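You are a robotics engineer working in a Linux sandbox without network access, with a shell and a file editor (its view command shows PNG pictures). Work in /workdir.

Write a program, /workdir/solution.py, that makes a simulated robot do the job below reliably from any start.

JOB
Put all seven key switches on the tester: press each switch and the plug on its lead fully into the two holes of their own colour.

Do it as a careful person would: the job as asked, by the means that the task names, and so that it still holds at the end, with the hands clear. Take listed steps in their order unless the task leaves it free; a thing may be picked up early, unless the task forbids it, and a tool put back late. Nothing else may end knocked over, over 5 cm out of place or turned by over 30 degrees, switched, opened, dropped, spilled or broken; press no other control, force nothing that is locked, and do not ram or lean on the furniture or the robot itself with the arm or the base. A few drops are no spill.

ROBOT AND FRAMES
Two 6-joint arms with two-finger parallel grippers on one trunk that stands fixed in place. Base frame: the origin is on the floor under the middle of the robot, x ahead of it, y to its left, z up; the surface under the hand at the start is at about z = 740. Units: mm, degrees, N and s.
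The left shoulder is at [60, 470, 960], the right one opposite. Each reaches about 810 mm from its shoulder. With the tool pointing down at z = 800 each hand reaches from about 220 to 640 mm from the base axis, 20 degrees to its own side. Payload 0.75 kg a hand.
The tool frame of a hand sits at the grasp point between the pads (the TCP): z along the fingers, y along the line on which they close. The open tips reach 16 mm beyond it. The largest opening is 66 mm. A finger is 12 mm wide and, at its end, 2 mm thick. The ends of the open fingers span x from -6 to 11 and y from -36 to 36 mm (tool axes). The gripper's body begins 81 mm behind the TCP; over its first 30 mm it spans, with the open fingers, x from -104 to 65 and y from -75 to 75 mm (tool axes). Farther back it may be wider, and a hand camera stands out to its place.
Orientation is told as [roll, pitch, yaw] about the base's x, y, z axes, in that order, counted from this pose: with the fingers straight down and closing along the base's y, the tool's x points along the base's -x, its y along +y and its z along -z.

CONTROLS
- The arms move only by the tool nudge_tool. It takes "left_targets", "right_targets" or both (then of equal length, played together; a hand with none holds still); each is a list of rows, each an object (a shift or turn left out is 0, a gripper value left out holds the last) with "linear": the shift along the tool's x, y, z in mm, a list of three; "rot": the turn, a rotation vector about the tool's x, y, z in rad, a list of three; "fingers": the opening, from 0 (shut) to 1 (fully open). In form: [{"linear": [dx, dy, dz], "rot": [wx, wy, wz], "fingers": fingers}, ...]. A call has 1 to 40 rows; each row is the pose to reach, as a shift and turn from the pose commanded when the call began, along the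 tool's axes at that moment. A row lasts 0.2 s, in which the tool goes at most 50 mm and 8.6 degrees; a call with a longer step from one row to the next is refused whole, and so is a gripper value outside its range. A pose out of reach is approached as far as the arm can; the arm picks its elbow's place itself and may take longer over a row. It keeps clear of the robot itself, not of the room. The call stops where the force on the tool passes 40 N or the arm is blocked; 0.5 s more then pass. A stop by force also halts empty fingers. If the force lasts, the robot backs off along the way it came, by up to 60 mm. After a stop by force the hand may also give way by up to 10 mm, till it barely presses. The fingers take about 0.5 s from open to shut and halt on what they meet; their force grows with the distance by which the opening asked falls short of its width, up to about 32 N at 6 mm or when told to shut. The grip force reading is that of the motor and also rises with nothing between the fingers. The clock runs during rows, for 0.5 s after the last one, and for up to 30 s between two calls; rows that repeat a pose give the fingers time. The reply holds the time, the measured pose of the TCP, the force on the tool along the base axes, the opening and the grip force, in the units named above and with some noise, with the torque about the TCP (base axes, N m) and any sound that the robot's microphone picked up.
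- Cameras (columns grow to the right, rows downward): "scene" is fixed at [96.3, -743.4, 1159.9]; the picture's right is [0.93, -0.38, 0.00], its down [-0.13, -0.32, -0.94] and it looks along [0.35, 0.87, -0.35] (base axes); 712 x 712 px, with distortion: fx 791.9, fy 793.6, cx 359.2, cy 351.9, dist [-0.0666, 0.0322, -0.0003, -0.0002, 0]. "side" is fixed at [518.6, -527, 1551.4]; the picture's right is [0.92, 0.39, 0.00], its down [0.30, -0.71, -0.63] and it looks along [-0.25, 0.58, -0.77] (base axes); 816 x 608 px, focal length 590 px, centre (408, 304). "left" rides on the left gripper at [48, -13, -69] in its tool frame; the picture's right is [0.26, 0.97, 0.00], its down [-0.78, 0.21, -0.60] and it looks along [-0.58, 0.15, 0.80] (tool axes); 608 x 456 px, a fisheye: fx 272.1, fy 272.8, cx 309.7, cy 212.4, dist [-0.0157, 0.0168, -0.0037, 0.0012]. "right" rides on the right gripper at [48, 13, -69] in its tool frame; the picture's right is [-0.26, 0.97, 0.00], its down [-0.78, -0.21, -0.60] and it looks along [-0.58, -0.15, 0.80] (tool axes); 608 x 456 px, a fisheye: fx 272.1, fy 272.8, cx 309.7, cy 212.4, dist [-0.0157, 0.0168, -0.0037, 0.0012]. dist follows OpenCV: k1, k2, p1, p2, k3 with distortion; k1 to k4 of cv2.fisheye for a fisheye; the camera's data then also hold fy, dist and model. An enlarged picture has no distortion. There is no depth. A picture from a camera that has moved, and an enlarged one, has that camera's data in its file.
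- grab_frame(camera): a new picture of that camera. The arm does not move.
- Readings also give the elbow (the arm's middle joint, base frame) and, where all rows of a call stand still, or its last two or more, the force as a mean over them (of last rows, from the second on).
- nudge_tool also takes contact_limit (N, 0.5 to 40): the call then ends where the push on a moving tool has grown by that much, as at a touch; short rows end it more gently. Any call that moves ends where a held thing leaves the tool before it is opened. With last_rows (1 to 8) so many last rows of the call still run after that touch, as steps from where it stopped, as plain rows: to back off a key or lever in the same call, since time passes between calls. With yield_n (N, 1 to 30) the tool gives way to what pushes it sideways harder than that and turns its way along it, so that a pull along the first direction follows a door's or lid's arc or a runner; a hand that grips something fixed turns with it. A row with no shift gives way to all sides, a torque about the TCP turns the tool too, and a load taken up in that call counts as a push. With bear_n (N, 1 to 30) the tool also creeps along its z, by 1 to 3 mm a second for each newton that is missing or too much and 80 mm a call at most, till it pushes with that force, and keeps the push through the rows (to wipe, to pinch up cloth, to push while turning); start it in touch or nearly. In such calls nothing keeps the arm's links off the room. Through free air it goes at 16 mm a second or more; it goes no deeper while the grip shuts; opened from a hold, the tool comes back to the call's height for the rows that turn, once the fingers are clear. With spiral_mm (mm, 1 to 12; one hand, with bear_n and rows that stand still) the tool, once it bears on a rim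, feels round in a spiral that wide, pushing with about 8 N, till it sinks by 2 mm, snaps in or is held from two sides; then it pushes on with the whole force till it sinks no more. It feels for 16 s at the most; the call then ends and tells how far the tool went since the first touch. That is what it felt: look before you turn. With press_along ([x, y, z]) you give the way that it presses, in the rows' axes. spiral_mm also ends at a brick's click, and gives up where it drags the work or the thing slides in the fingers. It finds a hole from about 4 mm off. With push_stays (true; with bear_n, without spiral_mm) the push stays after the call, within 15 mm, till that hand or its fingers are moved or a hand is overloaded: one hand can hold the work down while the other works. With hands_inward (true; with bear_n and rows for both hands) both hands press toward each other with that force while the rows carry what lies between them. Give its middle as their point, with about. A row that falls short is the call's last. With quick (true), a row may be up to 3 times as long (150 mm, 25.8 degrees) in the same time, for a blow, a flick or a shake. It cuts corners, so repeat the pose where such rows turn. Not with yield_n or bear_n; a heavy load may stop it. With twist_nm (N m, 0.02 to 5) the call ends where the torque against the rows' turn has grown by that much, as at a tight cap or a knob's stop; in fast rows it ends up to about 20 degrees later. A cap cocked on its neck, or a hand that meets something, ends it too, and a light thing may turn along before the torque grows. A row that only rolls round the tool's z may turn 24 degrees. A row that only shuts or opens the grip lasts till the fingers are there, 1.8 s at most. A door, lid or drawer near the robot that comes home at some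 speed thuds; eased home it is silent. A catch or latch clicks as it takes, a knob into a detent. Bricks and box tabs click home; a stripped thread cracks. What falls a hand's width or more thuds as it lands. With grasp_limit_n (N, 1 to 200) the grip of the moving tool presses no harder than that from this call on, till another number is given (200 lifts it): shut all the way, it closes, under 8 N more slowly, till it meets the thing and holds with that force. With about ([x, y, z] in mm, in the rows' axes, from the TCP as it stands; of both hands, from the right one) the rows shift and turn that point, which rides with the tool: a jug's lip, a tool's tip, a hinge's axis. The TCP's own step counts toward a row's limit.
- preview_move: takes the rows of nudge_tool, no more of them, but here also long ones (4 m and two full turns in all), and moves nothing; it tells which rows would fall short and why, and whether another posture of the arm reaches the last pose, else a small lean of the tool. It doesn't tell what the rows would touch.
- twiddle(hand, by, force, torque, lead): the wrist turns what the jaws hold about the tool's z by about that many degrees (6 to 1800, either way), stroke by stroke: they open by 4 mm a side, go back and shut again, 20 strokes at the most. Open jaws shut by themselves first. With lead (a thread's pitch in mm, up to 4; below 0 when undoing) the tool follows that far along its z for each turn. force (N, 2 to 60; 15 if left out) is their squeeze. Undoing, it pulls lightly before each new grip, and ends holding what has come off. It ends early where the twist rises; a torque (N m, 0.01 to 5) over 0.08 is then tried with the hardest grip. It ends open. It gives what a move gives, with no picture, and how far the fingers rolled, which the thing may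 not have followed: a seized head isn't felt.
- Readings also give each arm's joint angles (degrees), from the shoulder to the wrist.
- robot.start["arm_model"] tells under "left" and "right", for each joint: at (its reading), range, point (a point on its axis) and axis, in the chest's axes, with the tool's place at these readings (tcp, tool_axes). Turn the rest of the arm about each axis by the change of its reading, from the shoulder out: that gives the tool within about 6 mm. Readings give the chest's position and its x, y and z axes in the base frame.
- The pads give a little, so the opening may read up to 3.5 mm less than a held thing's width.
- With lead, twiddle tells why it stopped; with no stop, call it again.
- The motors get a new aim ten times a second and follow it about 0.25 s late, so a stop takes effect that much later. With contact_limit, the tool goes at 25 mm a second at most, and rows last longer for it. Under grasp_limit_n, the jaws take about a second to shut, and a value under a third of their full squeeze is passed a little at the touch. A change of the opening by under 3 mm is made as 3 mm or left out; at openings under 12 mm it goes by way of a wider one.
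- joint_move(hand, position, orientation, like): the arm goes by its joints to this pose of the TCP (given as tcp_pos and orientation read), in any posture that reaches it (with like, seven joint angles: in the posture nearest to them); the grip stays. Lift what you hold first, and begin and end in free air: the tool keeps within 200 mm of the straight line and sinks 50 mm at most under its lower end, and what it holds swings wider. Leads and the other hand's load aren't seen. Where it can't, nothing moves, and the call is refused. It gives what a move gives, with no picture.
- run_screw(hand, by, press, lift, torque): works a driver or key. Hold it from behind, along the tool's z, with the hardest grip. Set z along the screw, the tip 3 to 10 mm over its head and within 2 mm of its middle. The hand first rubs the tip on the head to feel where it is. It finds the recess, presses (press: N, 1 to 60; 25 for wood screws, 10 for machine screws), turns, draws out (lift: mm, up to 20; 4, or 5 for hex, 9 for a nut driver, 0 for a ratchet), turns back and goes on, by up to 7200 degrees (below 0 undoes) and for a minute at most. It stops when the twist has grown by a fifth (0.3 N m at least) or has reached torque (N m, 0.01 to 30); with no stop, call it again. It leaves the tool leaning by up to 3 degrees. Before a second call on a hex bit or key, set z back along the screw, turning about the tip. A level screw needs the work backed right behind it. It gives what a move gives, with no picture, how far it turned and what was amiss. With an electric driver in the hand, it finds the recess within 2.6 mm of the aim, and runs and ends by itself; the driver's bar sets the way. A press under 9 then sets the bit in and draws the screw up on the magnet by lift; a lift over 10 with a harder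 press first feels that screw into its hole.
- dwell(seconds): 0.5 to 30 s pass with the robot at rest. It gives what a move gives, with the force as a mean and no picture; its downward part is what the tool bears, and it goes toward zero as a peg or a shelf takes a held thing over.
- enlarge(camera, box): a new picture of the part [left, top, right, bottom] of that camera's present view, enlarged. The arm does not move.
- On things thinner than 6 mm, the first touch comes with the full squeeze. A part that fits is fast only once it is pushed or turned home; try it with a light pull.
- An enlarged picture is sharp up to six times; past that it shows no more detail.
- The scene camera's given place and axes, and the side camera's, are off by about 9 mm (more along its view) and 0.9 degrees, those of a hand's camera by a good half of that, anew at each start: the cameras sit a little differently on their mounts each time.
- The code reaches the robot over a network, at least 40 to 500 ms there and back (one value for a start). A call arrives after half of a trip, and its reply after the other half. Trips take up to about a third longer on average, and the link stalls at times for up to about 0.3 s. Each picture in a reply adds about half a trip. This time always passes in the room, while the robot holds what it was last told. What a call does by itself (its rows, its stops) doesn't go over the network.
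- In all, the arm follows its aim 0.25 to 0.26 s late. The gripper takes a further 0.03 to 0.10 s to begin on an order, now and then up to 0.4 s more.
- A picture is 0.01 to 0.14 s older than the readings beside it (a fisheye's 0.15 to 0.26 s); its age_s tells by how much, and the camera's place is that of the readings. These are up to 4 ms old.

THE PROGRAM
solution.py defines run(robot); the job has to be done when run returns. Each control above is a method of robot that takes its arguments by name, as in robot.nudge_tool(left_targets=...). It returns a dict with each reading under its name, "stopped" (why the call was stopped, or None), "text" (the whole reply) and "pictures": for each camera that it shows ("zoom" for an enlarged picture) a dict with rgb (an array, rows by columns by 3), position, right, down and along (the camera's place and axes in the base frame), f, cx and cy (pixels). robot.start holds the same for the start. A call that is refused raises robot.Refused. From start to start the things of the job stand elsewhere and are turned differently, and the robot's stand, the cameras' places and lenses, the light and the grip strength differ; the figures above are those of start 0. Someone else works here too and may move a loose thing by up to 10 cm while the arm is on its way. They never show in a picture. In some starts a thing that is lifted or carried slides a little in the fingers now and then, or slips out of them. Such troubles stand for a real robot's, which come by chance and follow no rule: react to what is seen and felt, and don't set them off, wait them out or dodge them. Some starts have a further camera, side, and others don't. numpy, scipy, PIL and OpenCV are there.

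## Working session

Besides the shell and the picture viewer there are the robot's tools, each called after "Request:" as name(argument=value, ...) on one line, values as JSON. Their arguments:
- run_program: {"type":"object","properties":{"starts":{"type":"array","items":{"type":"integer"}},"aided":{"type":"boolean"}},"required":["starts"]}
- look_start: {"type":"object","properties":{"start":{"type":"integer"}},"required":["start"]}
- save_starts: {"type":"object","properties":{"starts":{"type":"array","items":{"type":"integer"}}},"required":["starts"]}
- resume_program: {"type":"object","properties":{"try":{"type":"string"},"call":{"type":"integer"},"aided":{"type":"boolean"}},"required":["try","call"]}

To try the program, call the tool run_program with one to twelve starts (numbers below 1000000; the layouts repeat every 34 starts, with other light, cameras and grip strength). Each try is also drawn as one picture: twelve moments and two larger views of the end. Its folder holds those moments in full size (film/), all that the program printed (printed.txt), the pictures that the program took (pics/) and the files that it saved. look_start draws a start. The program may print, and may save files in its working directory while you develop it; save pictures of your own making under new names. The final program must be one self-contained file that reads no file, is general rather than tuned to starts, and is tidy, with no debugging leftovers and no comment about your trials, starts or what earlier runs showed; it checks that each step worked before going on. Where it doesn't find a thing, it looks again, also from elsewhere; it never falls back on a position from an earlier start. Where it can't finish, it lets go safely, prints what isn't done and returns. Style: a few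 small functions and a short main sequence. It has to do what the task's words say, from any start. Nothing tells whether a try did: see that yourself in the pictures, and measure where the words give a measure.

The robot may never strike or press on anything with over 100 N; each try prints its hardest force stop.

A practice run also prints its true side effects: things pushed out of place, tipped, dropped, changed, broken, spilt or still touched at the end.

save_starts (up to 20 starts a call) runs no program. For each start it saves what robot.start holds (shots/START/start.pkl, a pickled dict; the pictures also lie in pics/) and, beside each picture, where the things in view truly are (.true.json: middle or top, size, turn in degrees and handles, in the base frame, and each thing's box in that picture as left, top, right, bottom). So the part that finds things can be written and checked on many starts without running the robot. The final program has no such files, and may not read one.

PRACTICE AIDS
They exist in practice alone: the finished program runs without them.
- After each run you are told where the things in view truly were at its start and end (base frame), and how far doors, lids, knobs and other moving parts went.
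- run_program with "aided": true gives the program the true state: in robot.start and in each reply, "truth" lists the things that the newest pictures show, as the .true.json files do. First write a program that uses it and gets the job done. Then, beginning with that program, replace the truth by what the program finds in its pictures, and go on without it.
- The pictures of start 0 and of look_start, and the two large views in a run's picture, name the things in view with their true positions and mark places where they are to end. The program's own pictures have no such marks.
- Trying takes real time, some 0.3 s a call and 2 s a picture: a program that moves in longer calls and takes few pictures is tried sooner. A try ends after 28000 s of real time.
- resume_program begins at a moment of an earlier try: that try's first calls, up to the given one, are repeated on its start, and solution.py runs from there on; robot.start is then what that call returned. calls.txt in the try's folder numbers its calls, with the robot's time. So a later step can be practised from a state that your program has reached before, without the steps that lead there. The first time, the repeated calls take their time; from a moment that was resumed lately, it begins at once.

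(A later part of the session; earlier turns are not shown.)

View /workdir/tmp/m0.png

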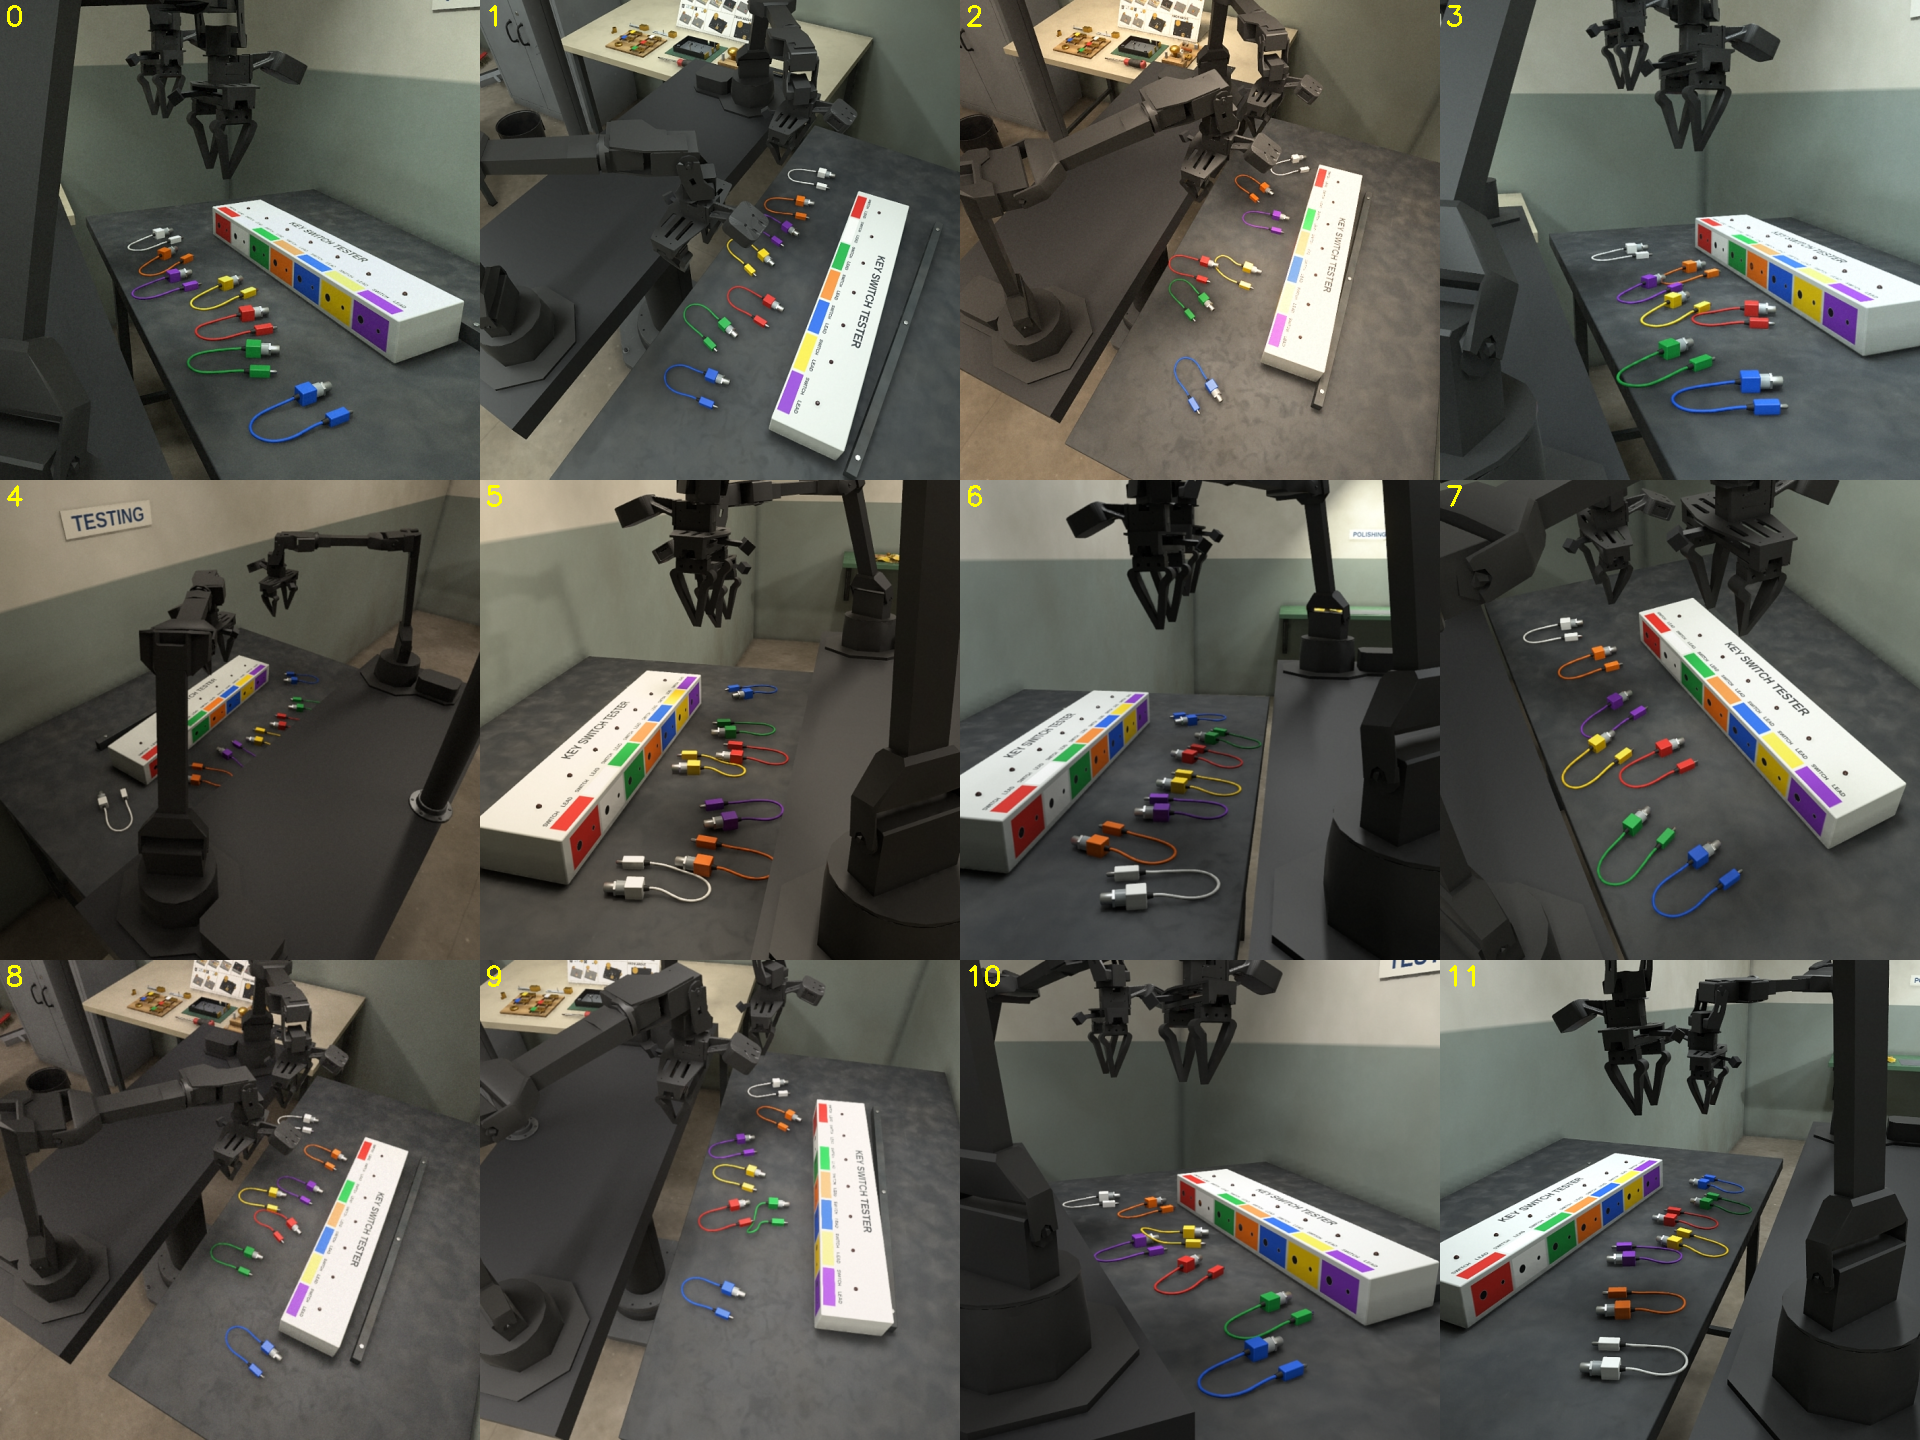

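View /workdir/tmp/m1.png

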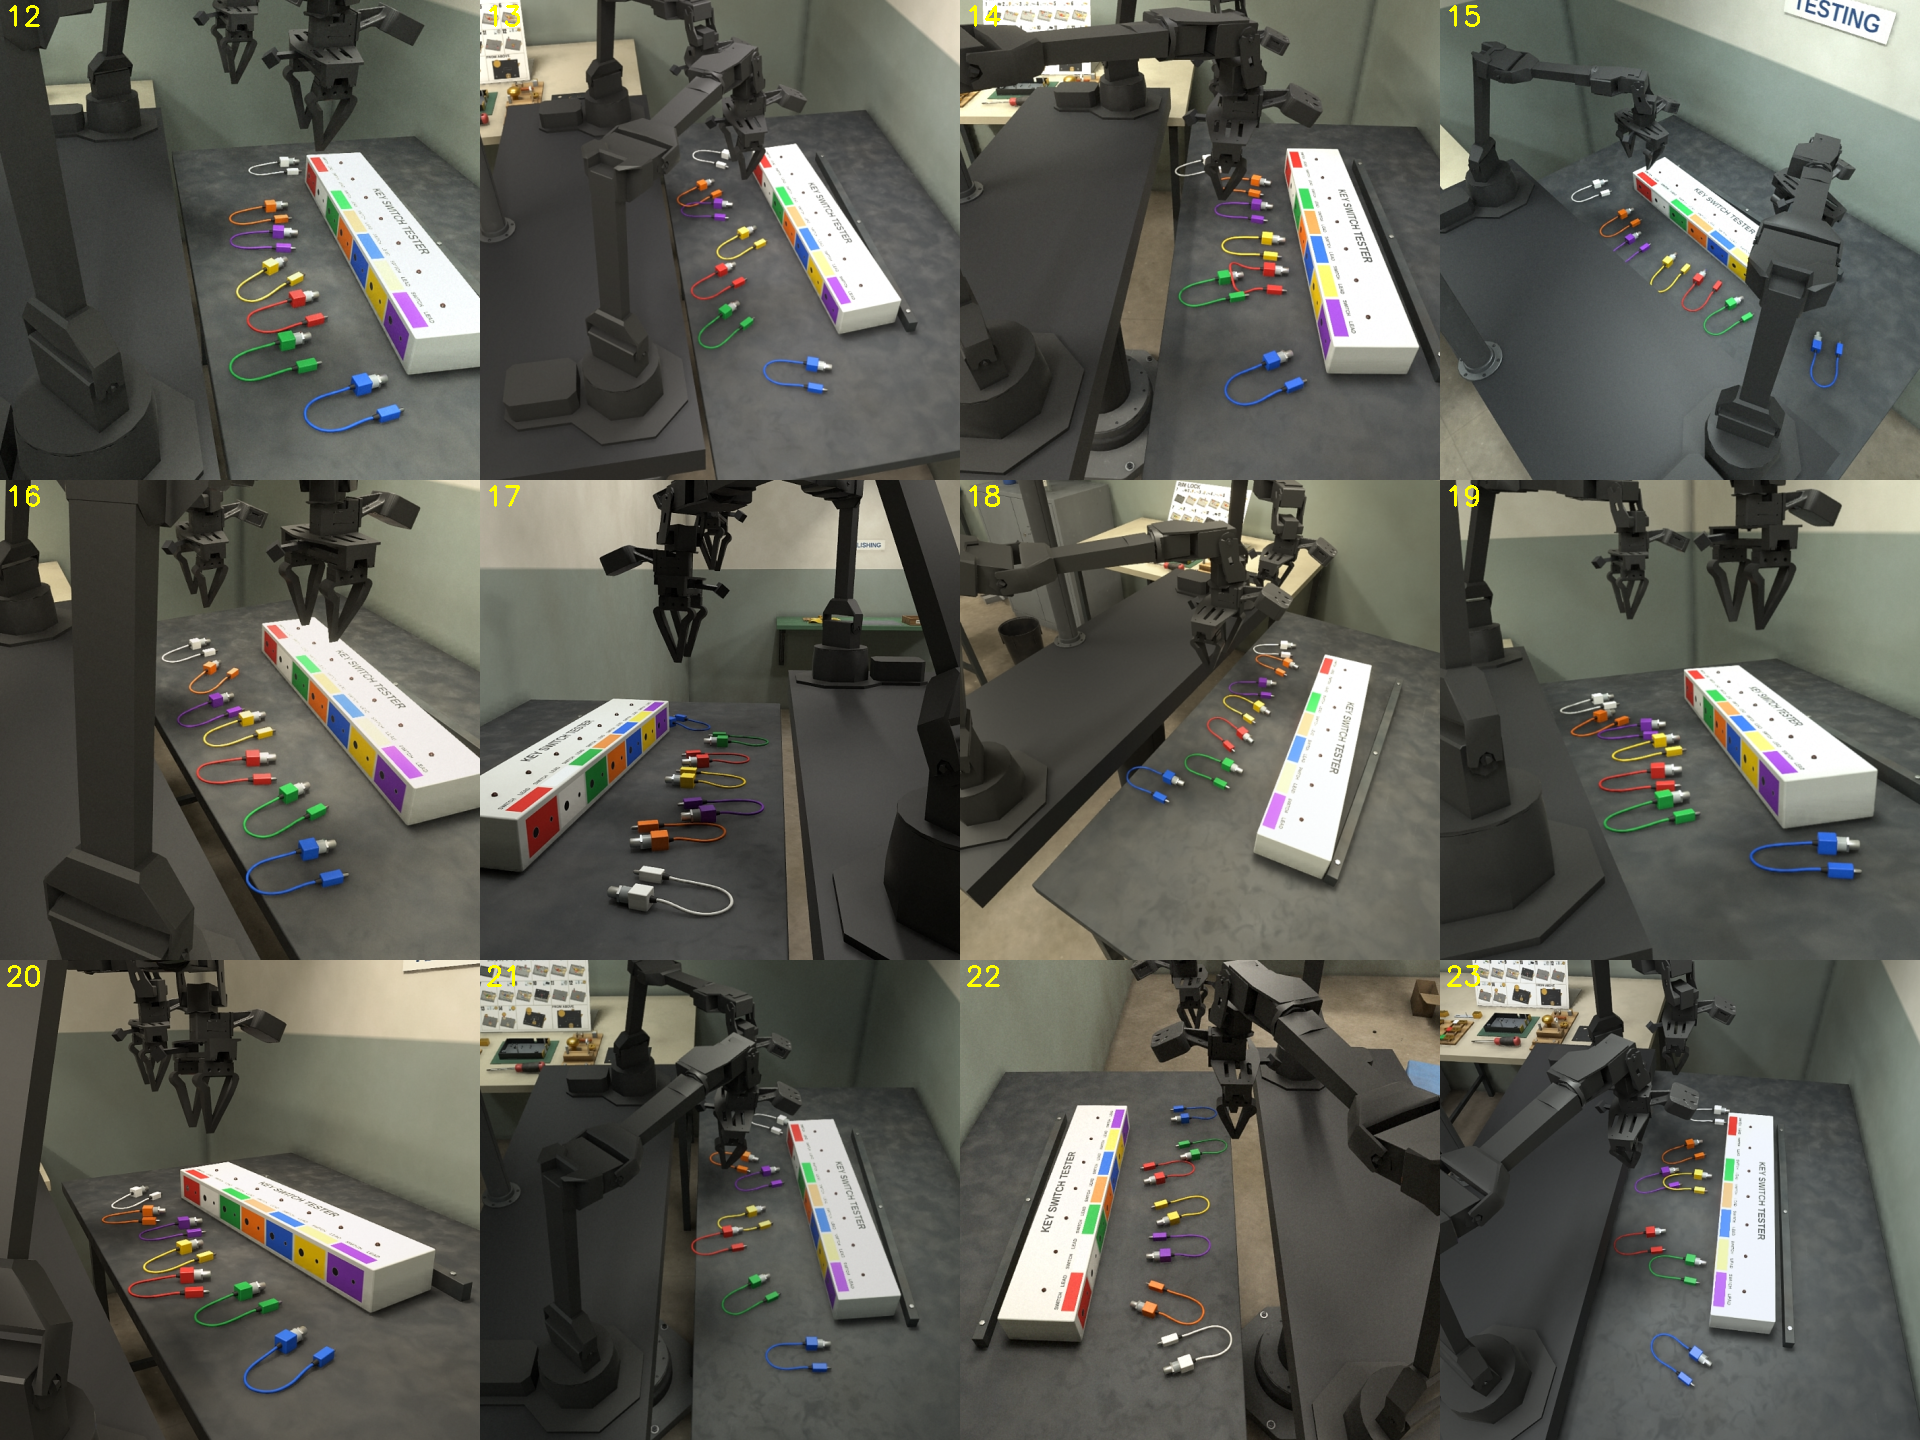

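View /workdir/tmp/m2.png

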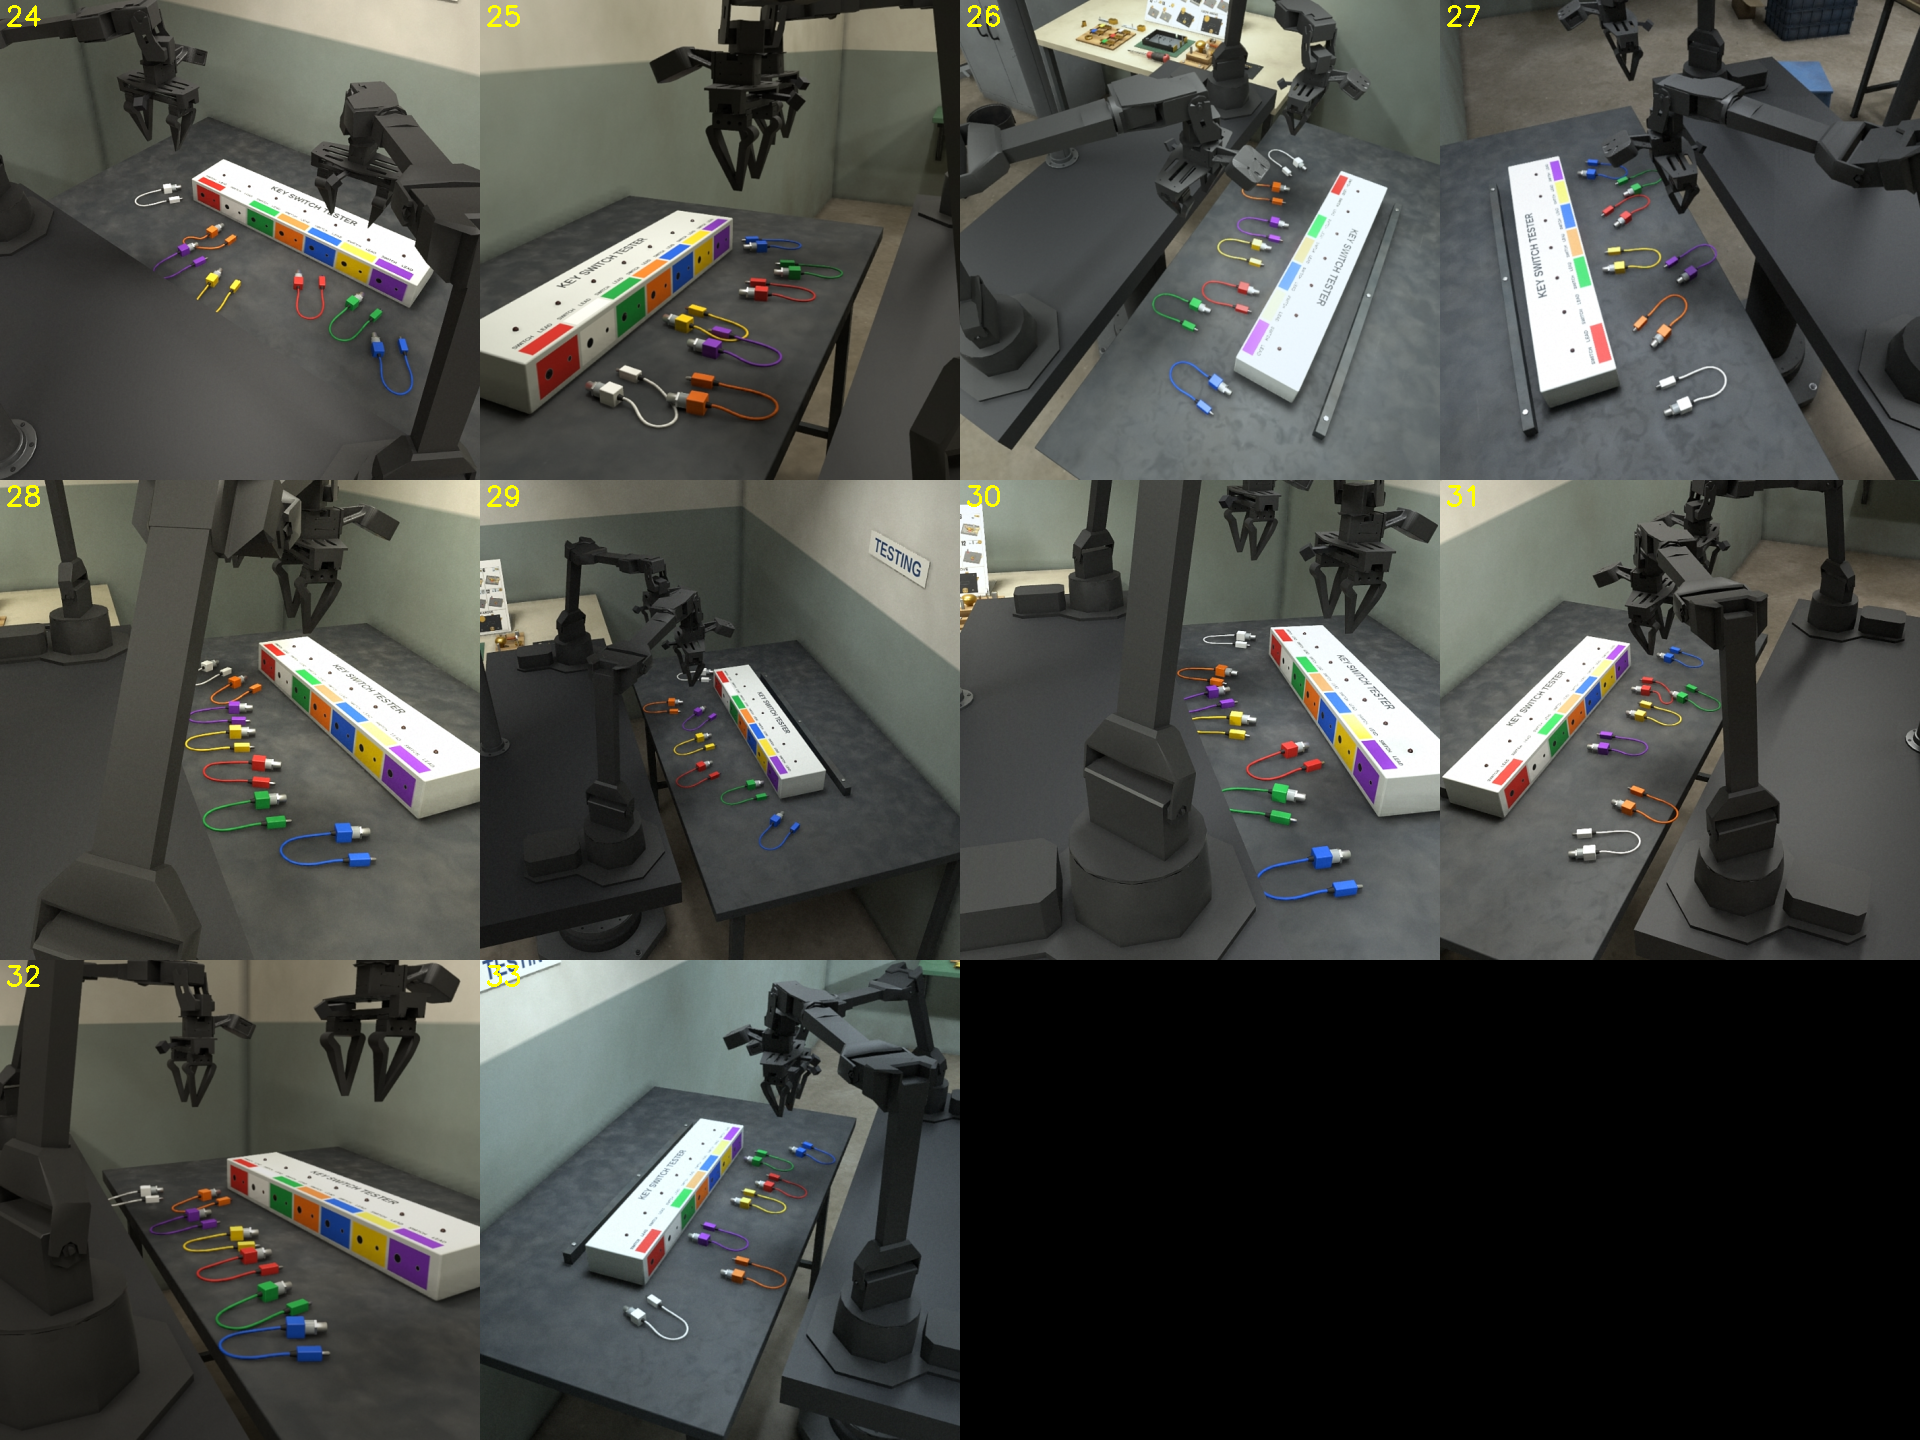

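```bash
cd /workdir; python3 -c "
import json,glob,pickle
import numpy as np
from collections import defaultdict
D=defaultdict(list)
for s in range(34):
    th={}
    for f in glob.glob(f'shots/{s}/pics/*.true.json'):
        for t in json.load(open(f))['things']:
            th[t['name']]=t
    for n,t in th.items():
        D[n].append(t['centre']+[t.get('yaw',0),t.get('tilt',0)])
for n,v in D.items():
    v=np.array(v); print(n,len(v),v.min(0),v.max(0))
for s in range(34):
    st=pickle.load(open(f'shots/{s}/start.pkl','rb'))
    p=st['pictures']
    print(s,[(c,p[c]['rgb'].shape[:2],p[c]['f'],p[c]['cx'],p[c]['cy']) for c in p])
"
```

```text
red switch lead 34 [ 216. -207.  744.    0.    0.] [422.  39. 751.   0.   0.]
red key switch 34 [ 265. -162.  750. -118.   90.] [495.  34. 750. -57.  90.]
red test plug 34 [ 288. -216.  746. -118.   90.] [479. -14. 746. -57.  90.]
white switch lead 34 [241. 214. 742.   0.   0.] [440. 489. 744.   0.   0.]
white key switch 34 [ 296.  221.  750. -127.   90.] [512. 494. 750. -52.  90.]
white test plug 34 [ 303.  169.  746. -127.   90.] [495. 451. 746. -52.  90.]
green switch lead 34 [ 228. -363.  744.    0.    0.] [409. -83. 748.   0.   0.]
green key switch 34 [ 274. -325.  750. -120.   90.] [466. -45. 750. -56.  90.]
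green test plug 34 [ 275. -376.  746. -120.   90.] [468. -97. 746. -56.  90.]
orange switch lead 34 [217. 127. 744.   0.   0.] [429. 325. 745.   0.   0.]
orange key switch 34 [ 284.  154.  750. -127.   90.] [482. 382. 750. -56.  90.]
orange test plug 34 [ 284.  102.  746. -127.   90.] [502. 339. 747. -56.  90.]
blue switch lead 34 [ 218. -483.  744.    0.    0.] [ 458. -183.  744.    0.    0.]
blue key switch 34 [ 284. -429.  750. -124.   90.] [ 528. -173.  750.  -52.   90.]
blue test plug 34 [ 287. -476.  746. -124.   90.] [ 518. -224.  746.  -52.   90.]
yellow switch lead 34 [ 223. -137.  744.    0.    0.] [400. 143. 753.   0.   0.]
0 [('scene', (712, 712), 791.9, 359.2, 351.9), ('right', (456, 608), 272.1, 309.7, 212.4), ('left', (456, 608), 272.1, 309.7, 212.4), ('side', (608, 816), 589.6, 408.0, 304.0)]
1 [('scene', (712, 712), 621.7, 359.2, 351.9), ('right', (456, 608), 272.1, 309.7, 212.4), ('left', (456, 608), 272.1, 309.7, 212.4), ('side', (608, 816), 739.3, 408.0, 304.0)]
2 [('scene', (712, 712), 577.6, 359.2, 351.9), ('right', (456, 608), 272.1, 309.7, 212.4), ('left', (456, 608), 272.1, 309.7, 212.4), ('side', (608, 816), 835.2, 408.0, 304.0)]
3 [('scene', (712, 712), 852.4, 359.2, 351.9), ('right', (456, 608), 272.1, 309.7, 212.4), ('left', (456, 608), 272.1, 309.7, 212.4), ('side', (608, 816), 835.2, 408.0, 304.0)]
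4 [('scene', (712, 712), 565.8, 359.2, 351.9), ('right', (456, 608), 272.1, 309.7, 212.4), ('left', (456, 608), 272.1, 309.7, 212.4), ('side', (608, 816), 656.3, 408.0, 304.0)]
5 [('scene', (712, 712), 783.1, 359.2, 351.9), ('right', (456, 608), 272.1, 309.7, 212.4), ('left', (456, 608), 272.1, 309.7, 212.4), ('side', (608, 816), 605.2, 408.0, 304.0)]
6 [('scene', (712, 712), 802.8, 359.2, 351.9), ('right', (456, 608), 272.1, 309.7, 212.4), ('left', (456, 608), 272.1, 309.7, 212.4), ('side', (608, 816), 628.6, 408.0, 304.0)]
7 [('scene', (712, 712), 830.2, 359.2, 351.9), ('right', (456, 608), 272.1, 309.7, 212.4), ('left', (456, 608), 272.1, 309.7, 212.4), ('side', (608, 816), 835.2, 408.0, 304.0)]
8 [('scene', (712, 712), 571.7, 359.2, 351.9), ('right', (456, 608), 272.1, 309.7, 212.4), ('left', (456, 608), 272.1, 309.7, 212.4), ('side', (608, 816), 683.9, 408.0, 304.0)]
9 [('scene', (712, 712), 586.3, 359.2, 351.9), ('right', (456, 608), 272.1, 309.7, 212.4), ('left', (456, 608), 272.1, 309.7, 212.4), ('side', (608, 816), 835.2, 408.0, 304.0)]
10 [('scene', (712, 712), 803.4, 359.2, 351.9), ('right', (456, 608), 272.1, 309.7, 212.4), ('left', (456, 608), 272.1, 309.7, 212.4), ('side', (608, 816), 835.2, 408.0, 304.0)]
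11 [('scene', (712, 712), 776.2, 359.2, 351.9), ('right', (456, 608), 272.1, 309.7, 212.4), ('left', (456, 608), 272.1, 309.7, 212.4), ('side', (608, 816), 696.5, 408.0, 304.0)]
12 [('scene', (712, 712), 789.4, 359.2, 351.9), ('right', (456, 608), 272.1, 309.7, 212.4), ('left', (456, 608), 272.1, 309.7, 212.4), ('side', (608, 816), 675.5, 408.0, 304.0)]
13 [('scene', (712, 712), 877.7, 359.2, 351.9), ('right', (456, 608), 272.1, 309.7, 212.4), ('left', (456, 608), 272.1, 309.7, 212.4), ('side', (608, 816), 699.9, 408.0, 304.0)]
14 [('scene', (712, 712), 701.0, 359.2, 351.9), ('right', (456, 608), 272.1, 309.7, 212.4), ('left', (456, 608), 272.1, 309.7, 212.4), ('side', (608, 816), 711.6, 408.0, 304.0)]
15 [('scene', (712, 712), 632.9, 359.2, 351.9), ('right', (456, 608), 272.1, 309.7, 212.4), ('left', (456, 608), 272.1, 309.7, 212.4), ('side', (608, 816), 618.5, 408.0, 304.0)]
16 [('scene', (712, 712), 810.2, 359.2, 351.9), ('right', (456, 608), 272.1, 309.7, 212.4), ('left', (456, 608), 272.1, 309.7, 212.4), ('side', (608, 816), 694.1, 408.0, 304.0)]
17 [('scene', (712, 712), 837.3, 359.2, 351.9), ('right', (456, 608), 272.1, 309.7, 212.4), ('left', (456, 608), 272.1, 309.7, 212.4), ('side', (608, 816), 548.0, 408.0, 304.0)]
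18 [('scene', (712, 712), 568.9, 359.2, 351.9), ('right', (456, 608), 272.1, 309.7, 212.4), ('left', (456, 608), 272.1, 309.7, 212.4), ('side', (608, 816), 660.4, 408.0, 304.0)]
19 [('scene', (712, 712), 856.4, 359.2, 351.9), ('right', (456, 608), 272.1, 309.7, 212.4), ('left', (456, 608), 272.1, 309.7, 212.4), ('side', (608, 816), 835.2, 408.0, 304.0)]
20 [('scene', (712, 712), 803.1, 359.2, 351.9), ('right', (456, 608), 272.1, 309.7, 212.4), ('left', (456, 608), 272.1, 309.7, 212.4), ('side', (608, 816), 635.1, 408.0, 304.0)]
21 [('scene', (712, 712), 856.5, 359.2, 351.9), ('right', (456, 608), 272.1, 309.7, 212.4), ('left', (456, 608), 272.1, 309.7, 212.4), ('side', (608, 816), 599.4, 408.0, 304.0)]
22 [('scene', (712, 712), 695.3, 359.2, 351.9), ('right', (456, 608), 272.1, 309.7, 212.4), ('left', (456, 608), 272.1, 309.7, 212.4), ('side', (608, 816), 785.0, 408.0, 304.0)]
23 [('scene', (712, 712), 607.5, 359.2, 351.9), ('right', (456, 608), 272.1, 309.7, 212.4), ('left', (456, 608), 272.1, 309.7, 212.4), ('side', (608, 816), 835.2, 408.0, 304.0)]
24 [('scene', (712, 712), 694.6, 359.2, 351.9), ('right', (456, 608), 272.1, 309.7, 212.4), ('left', (456, 608), 272.1, 309.7, 212.4), ('side', (608, 816), 613.6, 408.0, 304.0)]
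25 [('scene', (712, 712), 857.6, 359.2, 351.9), ('right', (456, 608), 272.1, 309.7, 212.4), ('left', (456, 608), 272.1, 309.7, 212.4), ('side', (608, 816), 835.2, 408.0, 304.0)]
26 [('scene', (712, 712), 607.1, 359.2, 351.9), ('right', (456, 608), 272.1, 309.7, 212.4), ('left', (456, 608), 272.1, 309.7, 212.4), ('side', (608, 816), 835.2, 408.0, 304.0)]
27 [('scene', (712, 712), 665.3, 359.2, 351.9), ('right', (456, 608), 272.1, 309.7, 212.4), ('left', (456, 608), 272.1, 309.7, 212.4), ('side', (608, 816), 835.0, 408.0, 304.0)]
28 [('scene', (712, 712), 809.1, 359.2, 351.9), ('right', (456, 608), 272.1, 309.7, 212.4), ('left', (456, 608), 272.1, 309.7, 212.4), ('side', (608, 816), 835.2, 408.0, 304.0)]
29 [('scene', (712, 712), 877.7, 359.2, 351.9), ('right', (456, 608), 272.1, 309.7, 212.4), ('left', (456, 608), 272.1, 309.7, 212.4), ('side', (608, 816), 723.1, 408.0, 304.0)]
30 [('scene', (712, 712), 809.4, 359.2, 351.9), ('right', (456, 608), 272.1, 309.7, 212.4), ('left', (456, 608), 272.1, 309.7, 212.4), ('side', (608, 816), 666.7, 408.0, 304.0)]
31 [('scene', (712, 712), 877.7, 359.2, 351.9), ('right', (456, 608), 272.1, 309.7, 212.4), ('left', (456, 608), 272.1, 309.7, 212.4), ('side', (608, 816), 546.2, 408.0, 304.0)]
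32 [('scene', (712, 712), 844.8, 359.2, 351.9), ('right', (456, 608), 272.1, 309.7, 212.4), ('left', (456, 608), 272.1, 309.7, 212.4), ('side', (608, 816), 619.1, 408.0, 304.0)]
33 [('scene', (712, 712), 877.7, 359.2, 351.9), ('right', (456, 608), 272.1, 309.7, 212.4), ('left', (456, 608), 272.1, 309.7, 212.4), ('side', (608, 816), 660.8, 408.0, 304.0)]
```

```bash
cd /workdir; mkdir -p dev; cat > dev/probe_base.py <<'EOF'
import numpy as np, cv2, pickle, time, os
from scipy.spatial.transform import Rotation as Rot
R0=np.diag([-1.,1.,-1.])
def rpy(r,p,y): return Rot.from_euler('xyz',[r,p,y],degrees=True).as_matrix()@R0
class Arm:
    def __init__(s,robot,side):
        s.r=robot; s.side=side; s.read(robot.start); s.cp=s.p.copy(); s.cR=s.R.copy()
    def read(s,rep):
        s.rep=rep; s.p=np.array(rep[s.side+'_tcp_pos']); s.R=rpy(*rep[s.side+'_orientation'])
    def go(s,p,R=None,fingers=None,step=30,hold=1,**kw):
        R=s.cR if R is None else R
        d=s.cR.T@(np.array(p,float)-s.cp); w=Rot.from_matrix(s.cR.T@R).as_rotvec()
        n=int(max(1,np.ceil(np.linalg.norm(d)/step),np.ceil(np.linalg.norm(w)/0.1)))
        rows=[{'linear':(d*min(1,(i+1)/n)).tolist(),'rot':(w*min(1,(i+1)/n)).tolist()} for i in range(n+hold)]
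        if fingers is not None:
            for r in rows: r['fingers']=fingers
        t=time.time()
        rep=s.r.nudge_tool(**{s.side+'_targets':rows},**kw)
        s.cp=np.array(p,float); s.cR=R; s.read(rep)
        print(s.side,'cmd',np.round(s.cp,1),'err',np.round(s.p-s.cp,1),'rot',np.round(np.degrees(Rot.from_matrix(s.R@s.cR.T).as_rotvec()),1),'F',rep[s.side+'_ft_force'],'open',rep[s.side+'_opening'],rep[s.side+'_gripper_force'],rep['stopped'],'t',rep['time_s'],'real %.1f'%(time.time()-t),list(rep.get('pictures',{})))
        return rep
EOF
cat dev/probe_base.py > solution.py; cat >> solution.py <<'EOF'
def run(robot):
    print(os.getcwd(), os.listdir('.'), os.cpu_count())
    print(robot.start.get('truth'))
    a=Arm(robot,'right')
    rep=a.go([420,-130,900],rpy(0,0,0))
    print(rep['text'])
    print({k:v for k,v in rep.items() if k not in('text','pictures')})
    t=time.time(); g=robot.grab_frame(camera='right'); print(time.time()-t,g['text'])
    t=time.time(); g=robot.enlarge(camera='right',box=[200,60,400,260]); print(time.time()-t,g['text'],{k:(v if k!='rgb' else v.shape) for k,v in g['pictures']['zoom'].items()})
    a.go([400,-140,800])
    robot.grab_frame(camera='right')
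    g=robot.enlarge(camera='right',box=[150,0,450,300]);print({k:(v if k!='rgb' else v.shape) for k,v in g['pictures']['zoom'].items()})
    a.go([470,-140,800])
    robot.grab_frame(camera='right')
    g=robot.enlarge(camera='right',box=[100,100,500,400]);print({k:(v if k!='rgb' else v.shape) for k,v in g['pictures']['zoom'].items()})
    a.go([470,-140,800],fingers=0.3)
    a.go([470,-140,800],fingers=0.0)
    g=robot.enlarge(camera='right',box=[100,100,500,400])
    g=robot.enlarge(camera='scene',box=[350,500,450,570])
    g=robot.enlarge(camera='side',box=[380,480,440,560])
EOF
```

```text
(no output)
```

Request:
run_program(starts=[0], aided=true)

```text
start 0: the program ran to its end; ended at 13 s after 14 calls; force stops 0; side effects: none; picture: runs/004_start0/film.png
truly, at the start (base frame, mm): red switch lead middle [353.0, -39.0, 744.0]; red key switch middle [421.0, -19.0, 750.0], turned -96.0 degrees; red test plug middle [418.0, -71.0, 746.0], turned -96.0 degrees; white switch lead middle [335.0, 385.0, 744.0]; white key switch middle [391.0, 430.0, 750.0], turned -74.0 degrees; white test plug middle [408.0, 380.0, 746.0], turned -74.0 degrees; green switch lead middle [315.0, -120.0, 744.0]; green key switch middle [386.0, -125.0, 750.0], turned -117.0 degrees; green test plug middle [364.0, -173.0, 746.0], turned -117.0 degrees; orange switch lead middle [326.0, 244.0, 744.0]; orange key switch middle [368.0, 302.0, 750.0], turned -58.0 degrees; orange test plug middle [397.0, 259.0, 746.0], turned -58.0 degrees; blue switch lead middle [339.0, -277.0, 744.0]; blue key switch middle [403.0, -245.0, 750.0], turned -86.0 degrees; blue test plug middle [409.0, -297.0, 746.0], turned -86.0 degrees; yellow switch lead middle [377.0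, 64.0, 744.0]
truly, at the end (base frame, mm): red switch lead middle [353.0, -39.0, 744.0]; red key switch middle [421.0, -19.0, 750.0], turned -96.0 degrees; red test plug middle [418.0, -71.0, 746.0], turned -96.0 degrees; white switch lead middle [335.0, 385.0, 744.0]; white key switch middle [391.0, 430.0, 750.0], turned -74.0 degrees; white test plug middle [408.0, 380.0, 746.0], turned -74.0 degrees; green switch lead middle [315.0, -120.0, 744.0]; green key switch middle [386.0, -125.0, 750.0], turned -117.0 degrees; green test plug middle [364.0, -173.0, 746.0], turned -117.0 degrees; orange switch lead middle [326.0, 244.0, 744.0]; orange key switch middle [368.0, 302.0, 750.0], turned -58.0 degrees; orange test plug middle [397.0, 259.0, 746.0], turned -58.0 degrees; blue switch lead middle [339.0, -277.0, 744.0]; blue key switch middle [403.0, -245.0, 750.0], turned -86.0 degrees; blue test plug middle [409.0, -297.0, 746.0], turned -86.0 degrees; yellow switch lead middle [377.0, 64.0, 744.0]
'orange switch lead', 'centre': [326.0, 244.0, 744.0], 'corners': [[294.0, 246.0, 742.0], [310.0, 215.0, 742.0], [379.0, 248.0, 746.0], [346.0, 288.0, 750.0]], 'top_z': 750.0}, {'name': 'orange key switch', 'centre': [368.0, 302.0, 750.0], 'size': [20.0, 20.0, 56.0], 'yaw': -58.0, 'tilt': 90, 'foot_top_z': [740.0, 760.0]}, {'name': 'orange test plug', 'centre': [397.0, 259.0, 746.0], 'size': [13.0, 13.0, 46.0], 'yaw': -58.0, 'tilt': 90, 'foot_top_z': [740.0, 753.0]}, {'name': 'blue switch lead', 'centre': [339.0, -277.0, 744.0], 'corners': [[311.0, -259.0, 742.0], [316.0, -296.0, 742.0], [388.0, -298.0, 746.0], [377.0, -247.0, 750.0]], 'top_z': 750.0}, {'name': 'blue key switch', 'centre': [403.0, -245.0, 750.0], 'size': [20.0, 20.0, 56.0], 'yaw': -86.0, 'tilt': 90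, 'foot_top_z': [740.0, 760.0]}, {'name': 'blue test plug', 'centre': [409.0, -297.0, 746.0], 'size': [13.0, 13.0, 46.0], 'yaw': -86.0, 'tilt': 90, 'foot_top_z': [740.0, 753.0]}, {'name': 'yellow switch lead', 'centre': [377.0, 64.0, 744.0], 'corners': [[346.0, 75.0, 742.0], [354.0, 40.0, 742.0], [429.0, 53.0, 746.0], [408.0, 101.0, 750.0]], 'top_z': 750.0}]}
0.5943377017974854 taken
0.5410463809967041 2.55 times; it has an f, cx and cy of its own {'position': array([ 372.2, -116.6,  977.1]), 'right': array([0.2534, 0.9673, 0.0149]), 'down': array([ 0.7704, -0.2111,  0.6016]), 'along': array([ 0.585 , -0.141 , -0.7987]), 'f': 695.2, 'cx': 336.6, 'cy': 472.3, 'age_s': 0.177, 'rgb': (608, 608, 3)}
right cmd [ 400. -140.  800.] err [3.2 1.6 8.8] rot [ 0.9 -0.6  0. ] F [1.3, 0.9, 2.7] open 66.0 0.3 None t 5.0 real 0.4 []
{'position': array([ 354.8, -127. ,  877.5]), 'right': array([0.2555, 0.9666, 0.0168]), 'down': array([ 0.7694, -0.2139,  0.6019]), 'along': array([ 0.5854, -0.1407, -0.7984]), 'f': 370.4, 'cx': 330.0, 'cy': 452.2, 'age_s': 0.199, 'rgb': (608, 608, 3)}
right cmd [ 470. -140.  800.] err [-0.6  2.2  4.8] rot [ 0.6 -0.2 -0.1] F [-10.3, -6.4, 1.1] open 66.0 0.1 None t 7.6 real 0.4 []
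{'position': array([ 422.3, -125.7,  873.9]), 'right': array([0.2574, 0.9663, 0.0109]), 'down': array([ 0.7727, -0.2126,  0.5982]), 'along': array([ 0.5803, -0.1456, -0.8013]), 'f': 261.9, 'cx': 327.9, 'cy': 231.8, 'age_s': 0.195, 'rgb': (608, 608, 3)}
right cmd [ 470. -140.  800.] err [-0.5  1.6  4.8] rot [ 0.4 -0.1 -0.1] F [-5.3, -3.6, 1.2] open 20.2 0.1 None t 10.0 real 0.3 []
right cmd [ 470. -140.  800.] err [-0.3  1.7  4.7] rot [ 0.4 -0.1 -0.1] F [-4.7, -3.4, 0.6] open 0.0 24.0 None t 11.4 real 0.3 []
```

```bash
cd /workdir; ls -R runs/004_start0; head -c 2500 runs/004_start0/printed.txt; echo; cat runs/004_start0/calls.txt | cut -c1-200; python3 -c "
import cv2,glob,numpy as np
fs=sorted(glob.glob('runs/004_start0/pics/*.png'));print(fs)
"
```

```text
runs/004_start0:
calls.txt
film
film.png
pics
printed.txt
solution.py

runs/004_start0/film:
00_0s.png
01_0s.png
02_5s.png
03_5s.png
04_5s.png
05_5s.png
06_11s.png
07_11s.png
08_11s.png
09_11s.png
10_13s.png
11_13s.png

runs/004_start0/pics:
000_left.json
000_left.png
000_right.json
000_right.png
000_scene.json
000_scene.png
000_side.json
000_side.png
002_right.json
002_right.png
003_zoom.json
003_zoom.png
005_right.json
005_right.png
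007_zoom.json
007_zoom.png
009_right.json
009_right.png
010_zoom.json
010_zoom.png
014_zoom.json
014_zoom.png
015_zoom.json
015_zoom.png
016_zoom.json
016_zoom.png
/workdir/runs/004_start0 ['.link', 'solution.py', 'printed.txt', 'pics'] 2
[{'name': 'red switch lead', 'centre': [353.0, -39.0, 744.0], 'corners': [[327.0, -55.0, 742.0], [397.0, -69.0, 746.0], [395.0, -16.0, 750.0], [327.0, -16.0, 742.0]], 'top_z': 750.0}, {'name': 'red key switch', 'centre': [421.0, -19.0, 750.0], 'size': [20.0, 20.0, 56.0], 'yaw': -96.0, 'tilt': 90, 'foot_top_z': [740.0, 760.0]}, {'name': 'red test plug', 'centre': [418.0, -71.0, 746.0], 'size': [13.0, 13.0, 46.0], 'yaw': -96.0, 'tilt': 90, 'foot_top_z': [740.0, 753.0]}, {'name': 'white switch lead', 'centre': [335.0, 385.0, 744.0], 'corners': [[302.0, 392.0, 742.0], [316.0, 359.0, 742.0], [388.0, 374.0, 746.0], [366.0, 422.0, 750.0]], 'top_z': 750.0}, {'name': 'white key switch', 'centre': [391.0, 430.0, 750.0], 'size': [20.0, 20.0, 56.0], 'yaw': -74.0, 'tilt': 90, 'foot_top_z': [740.0, 760.0]}, {'name': 'white test plug', 'centre': [408.0, 380.0, 746.0], 'size': [13.0, 13.0, 46.0], 'yaw': -74.0, 'tilt': 90, 'foot_top_z': [740.0, 753.0]}, {'name': 'green switch lead', 'centre': [315.0, -120.0, 744.0], 'corners': [[283.0, -126.0, 742.0], [345.0, -163.0, 746.0], [363.0, -114.0, 750.0], [296.0, -92.0, 742.0]], 'top_z': 750.0}, {'name': 'green key switch', 'centre': [386.0, -125.0, 750.0], 'size': [20.0, 20.0, 56.0], 'yaw': -117.0, 'tilt': 90, 'foot_top_z': [740.0, 760.0]}, {'name': 'green test plug', 'centre': [364.0, -173.0, 746.0], 'size': [13.0, 13.0, 46.0], 'yaw': -117.0, 'tilt': 90, 'foot_top_z': [740.0, 753.0]}, {'name': 'orange switch lead', 'centre': [326.0, 244.0, 744.0], 'corners': [[294.0, 246.0, 742.0], [310.0, 215.0, 742.0], [379.0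, 248.0, 746.0], [346.0, 288.0, 750.0]], 'top_z': 750.0}, {'name': 'orange key switch', 'centre': [368.0, 302.0, 750.0], 'size': [20.0, 20.0, 56.0], 'yaw': -58.0, 'tilt': 90, 'foot_top_z': [740.0, 760.0]}, {'name': 'orange test plug', 'centre': [397.0, 259.0, 746.0], 'size': [13.0, 13.0, 46.0], 'yaw': -58.0, 'tilt': 90, 'foot_top_z': [740.0, 753.0]}, {'name': 'blue switch lead', 'centre': [339.0, -277.0, 744.0], 'corners': [[311.0, -259.0, 742.0], [316.0, -296.0, 742.0], [388.0, -298.0, 746.0], [377.0, -247.0, 750.0]], 'top_z': 750.0}, {'name': 'blue key switch', 'centre': [403.0, -245.0, 750.0], 'size': [20.0, 20.0, 56.0], 'yaw': -86.0, 'tilt': 90, 'foot_top_z': [740.0, 760.0]}, {'name': 'blue test plug', 'centre': [409.0, -297.0, 746.0], 'size': [13.0, 13.0, 46.0], 'yaw': -86.0, 'tilt': 90, 'foot_top_z': [740.0, 753.0]}, {'name': 'yellow switch l
1 2.1 s nudge_tool
2 2.5 s grab_frame
3 3.0 s enlarge
4 5.0 s nudge_tool
5 5.3 s grab_frame
6 5.8 s enlarge
7 7.6 s nudge_tool
8 7.9 s grab_frame
9 8.4 s enlarge
10 10.0 s nudge_tool
11 11.4 s nudge_tool
12 11.7 s enlarge
13 12.2 s enlarge
14 12.7 s enlarge
['runs/004_start0/pics/000_left.png', 'runs/004_start0/pics/000_right.png', 'runs/004_start0/pics/000_scene.png', 'runs/004_start0/pics/000_side.png', 'runs/004_start0/pics/002_right.png', 'runs/004_start0/pics/003_zoom.png', 'runs/004_start0/pics/005_right.png', 'runs/004_start0/pics/007_zoom.png', 'runs/004_start0/pics/009_right.png', 'runs/004_start0/pics/010_zoom.png', 'runs/004_start0/pics/014_zoom.png', 'runs/004_start0/pics/015_zoom.png', 'runs/004_start0/pics/016_zoom.png']
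```

```bash
cd /workdir; cat > dev/mont.py <<'EOF'
import cv2,sys,numpy as np
def montage(fs,out,cols=3,size=608):
    ims=[]
    for f in fs:
        im=cv2.imread(f) if isinstance(f,str) else f
        k=size/max(im.shape[:2]); im=cv2.resize(im,None,fx=k,fy=k,interpolation=cv2.INTER_AREA if k<1 else cv2.INTER_CUBIC)
        c=np.zeros((size,size,3),np.uint8); c[:im.shape[0],:im.shape[1]]=im[:size,:size]
        if isinstance(f,str): cv2.putText(c,f.split('/')[-1][:-4],(5,size-8),0,0.6,(0,255,255),1)
        ims.append(c)
    while len(ims)%cols: ims.append(np.zeros_like(ims[0]))
    cv2.imwrite(out,np.vstack([np.hstack(ims[i:i+cols]) for i in range(0,len(ims),cols)]))
if __name__=='__main__':
    montage(sys.argv[4:],sys.argv[1],int(sys.argv[2]),int(sys.argv[3]))
EOF
P=runs/004_start0/pics; python3 dev/mont.py tmp/a.png 3 608 $P/002* $P/003*png $P/005*png $P/007*png $P/009*png $P/010*png $P/014*png $P/015*png $P/016*png 2>/dev/null || python3 dev/mont.py tmp/a.png 3 608 $P/002*png $P/003*png $P/005*png $P/007*png $P/009*png $P/010*png $P/014*png $P/015*png $P/016*png; grep -v "^\[{" runs/004_start0/printed.txt | head -30 | cut -c1-400
```

```text
/workdir/runs/004_start0 ['.link', 'solution.py', 'printed.txt', 'pics'] 2
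right cmd [ 420. -130.  900.] err [-0.1  2.   8.5] rot [ 0.8 -0.5  0.1] F [0.5, 1.3, 1.9] open 66.0 0.1 None t 2.1 real 0.5 []
time_s: 2.1
left_tcp_pos: [352.2, 226.6, 1059.1]
left_orientation: [0.5, 0.4, -0.1]
left_ft_force: [-1.8, 0.2, -0.1]
left_moment: [0.0, -0.04, 0.04]
left_opening: 66.0
left_gripper_force: 0.1
left_joint angles: [39.8, 4.4, 0.0, 84.8, -0.1, 91.5, 39.7]
left_elbow: [123.1, 416.9, 1255.0]
right_tcp_pos: [419.9, -128.0, 908.5]
right_orientation: [0.8, -0.5, 0.1]
right_ft_force: [0.5, 1.3, 1.9]
right_moment: [-0.14, 0.1, 0.01]
right_opening: 66.0
right_gripper_force: 0.1
right_joint angles: [43.4, 30.7, 0.0, 74.7, 0.2, 73.7, 43.2]
right_elbow: [207.9, -329.8, 1187.9]
right joints allow a turn about the tool's z of: [130.0, -210.0]
chest position: [0.1, 0.0, 960.0]
chest axes: [[1.0, 0.0, 0.0], [0.0, 1.0, 0.0], [0.0, 0.0, 1.0]]
{'stopped': None, 'time_s': 2.1, 'left_tcp_pos': [352.2, 226.6, 1059.1], 'left_orientation': [0.5, 0.4, -0.1], 'left_ft_force': [-1.8, 0.2, -0.1], 'left_moment': [0.0, -0.04, 0.04], 'left_opening': 66.0, 'left_gripper_force': 0.1, 'left_joint angles': [39.8, 4.4, 0.0, 84.8, -0.1, 91.5, 39.7], 'left_elbow': [123.1, 416.9, 1255.0], 'right_tcp_pos': [419.9, -128.0, 908.5], 'right_orientation': [0.8, 
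0.5943377017974854 taken
0.5410463809967041 2.55 times; it has an f, cx and cy of its own {'position': array([ 372.2, -116.6,  977.1]), 'right': array([0.2534, 0.9673, 0.0149]), 'down': array([ 0.7704, -0.2111,  0.6016]), 'along': array([ 0.585 , -0.141 , -0.7987]), 'f': 695.2, 'cx': 336.6, 'cy': 472.3, 'age_s': 0.177, 'rgb': (608, 608, 3)}
right cmd [ 400. -140.  800.] err [3.2 1.6 8.8] rot [ 0.9 -0.6  0. ] F [1.3, 0.9, 2.7] open 66.0 0.3 None t 5.0 real 0.4 []
{'position': array([ 354.8, -127. ,  877.5]), 'right': array([0.2555, 0.9666, 0.0168]), 'down': array([ 0.7694, -0.2139,  0.6019]), 'along': array([ 0.5854, -0.1407, -0.7984]), 'f': 370.4, 'cx': 330.0, 'cy': 452.2, 'age_s': 0.199, 'rgb': (608, 608, 3)}
right cmd [ 470. -140.  800.] err [-0.6  2.2  4.8] rot [ 0.6 -0.2 -0.1] F [-10.3, -6.4, 1.1] open 66.0 0.1 None t 7.6 real 0.4 []
{'position': array([ 422.3, -125.7,  873.9]), 'right': array([0.2574, 0.9663, 0.0109]), 'down': array([ 0.7727, -0.2126,  0.5982]), 'along': array([ 0.5803, -0.1456, -0.8013]), 'f': 261.9, 'cx': 327.9, 'cy': 231.8, 'age_s': 0.195, 'rgb': (608, 608, 3)}
right cmd [ 470. -140.  800.] err [-0.5  1.6  4.8] rot [ 0.4 -0.1 -0.1] F [-5.3, -3.6, 1.2] open 20.2 0.1 None t 10.0 real 0.3 []
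```

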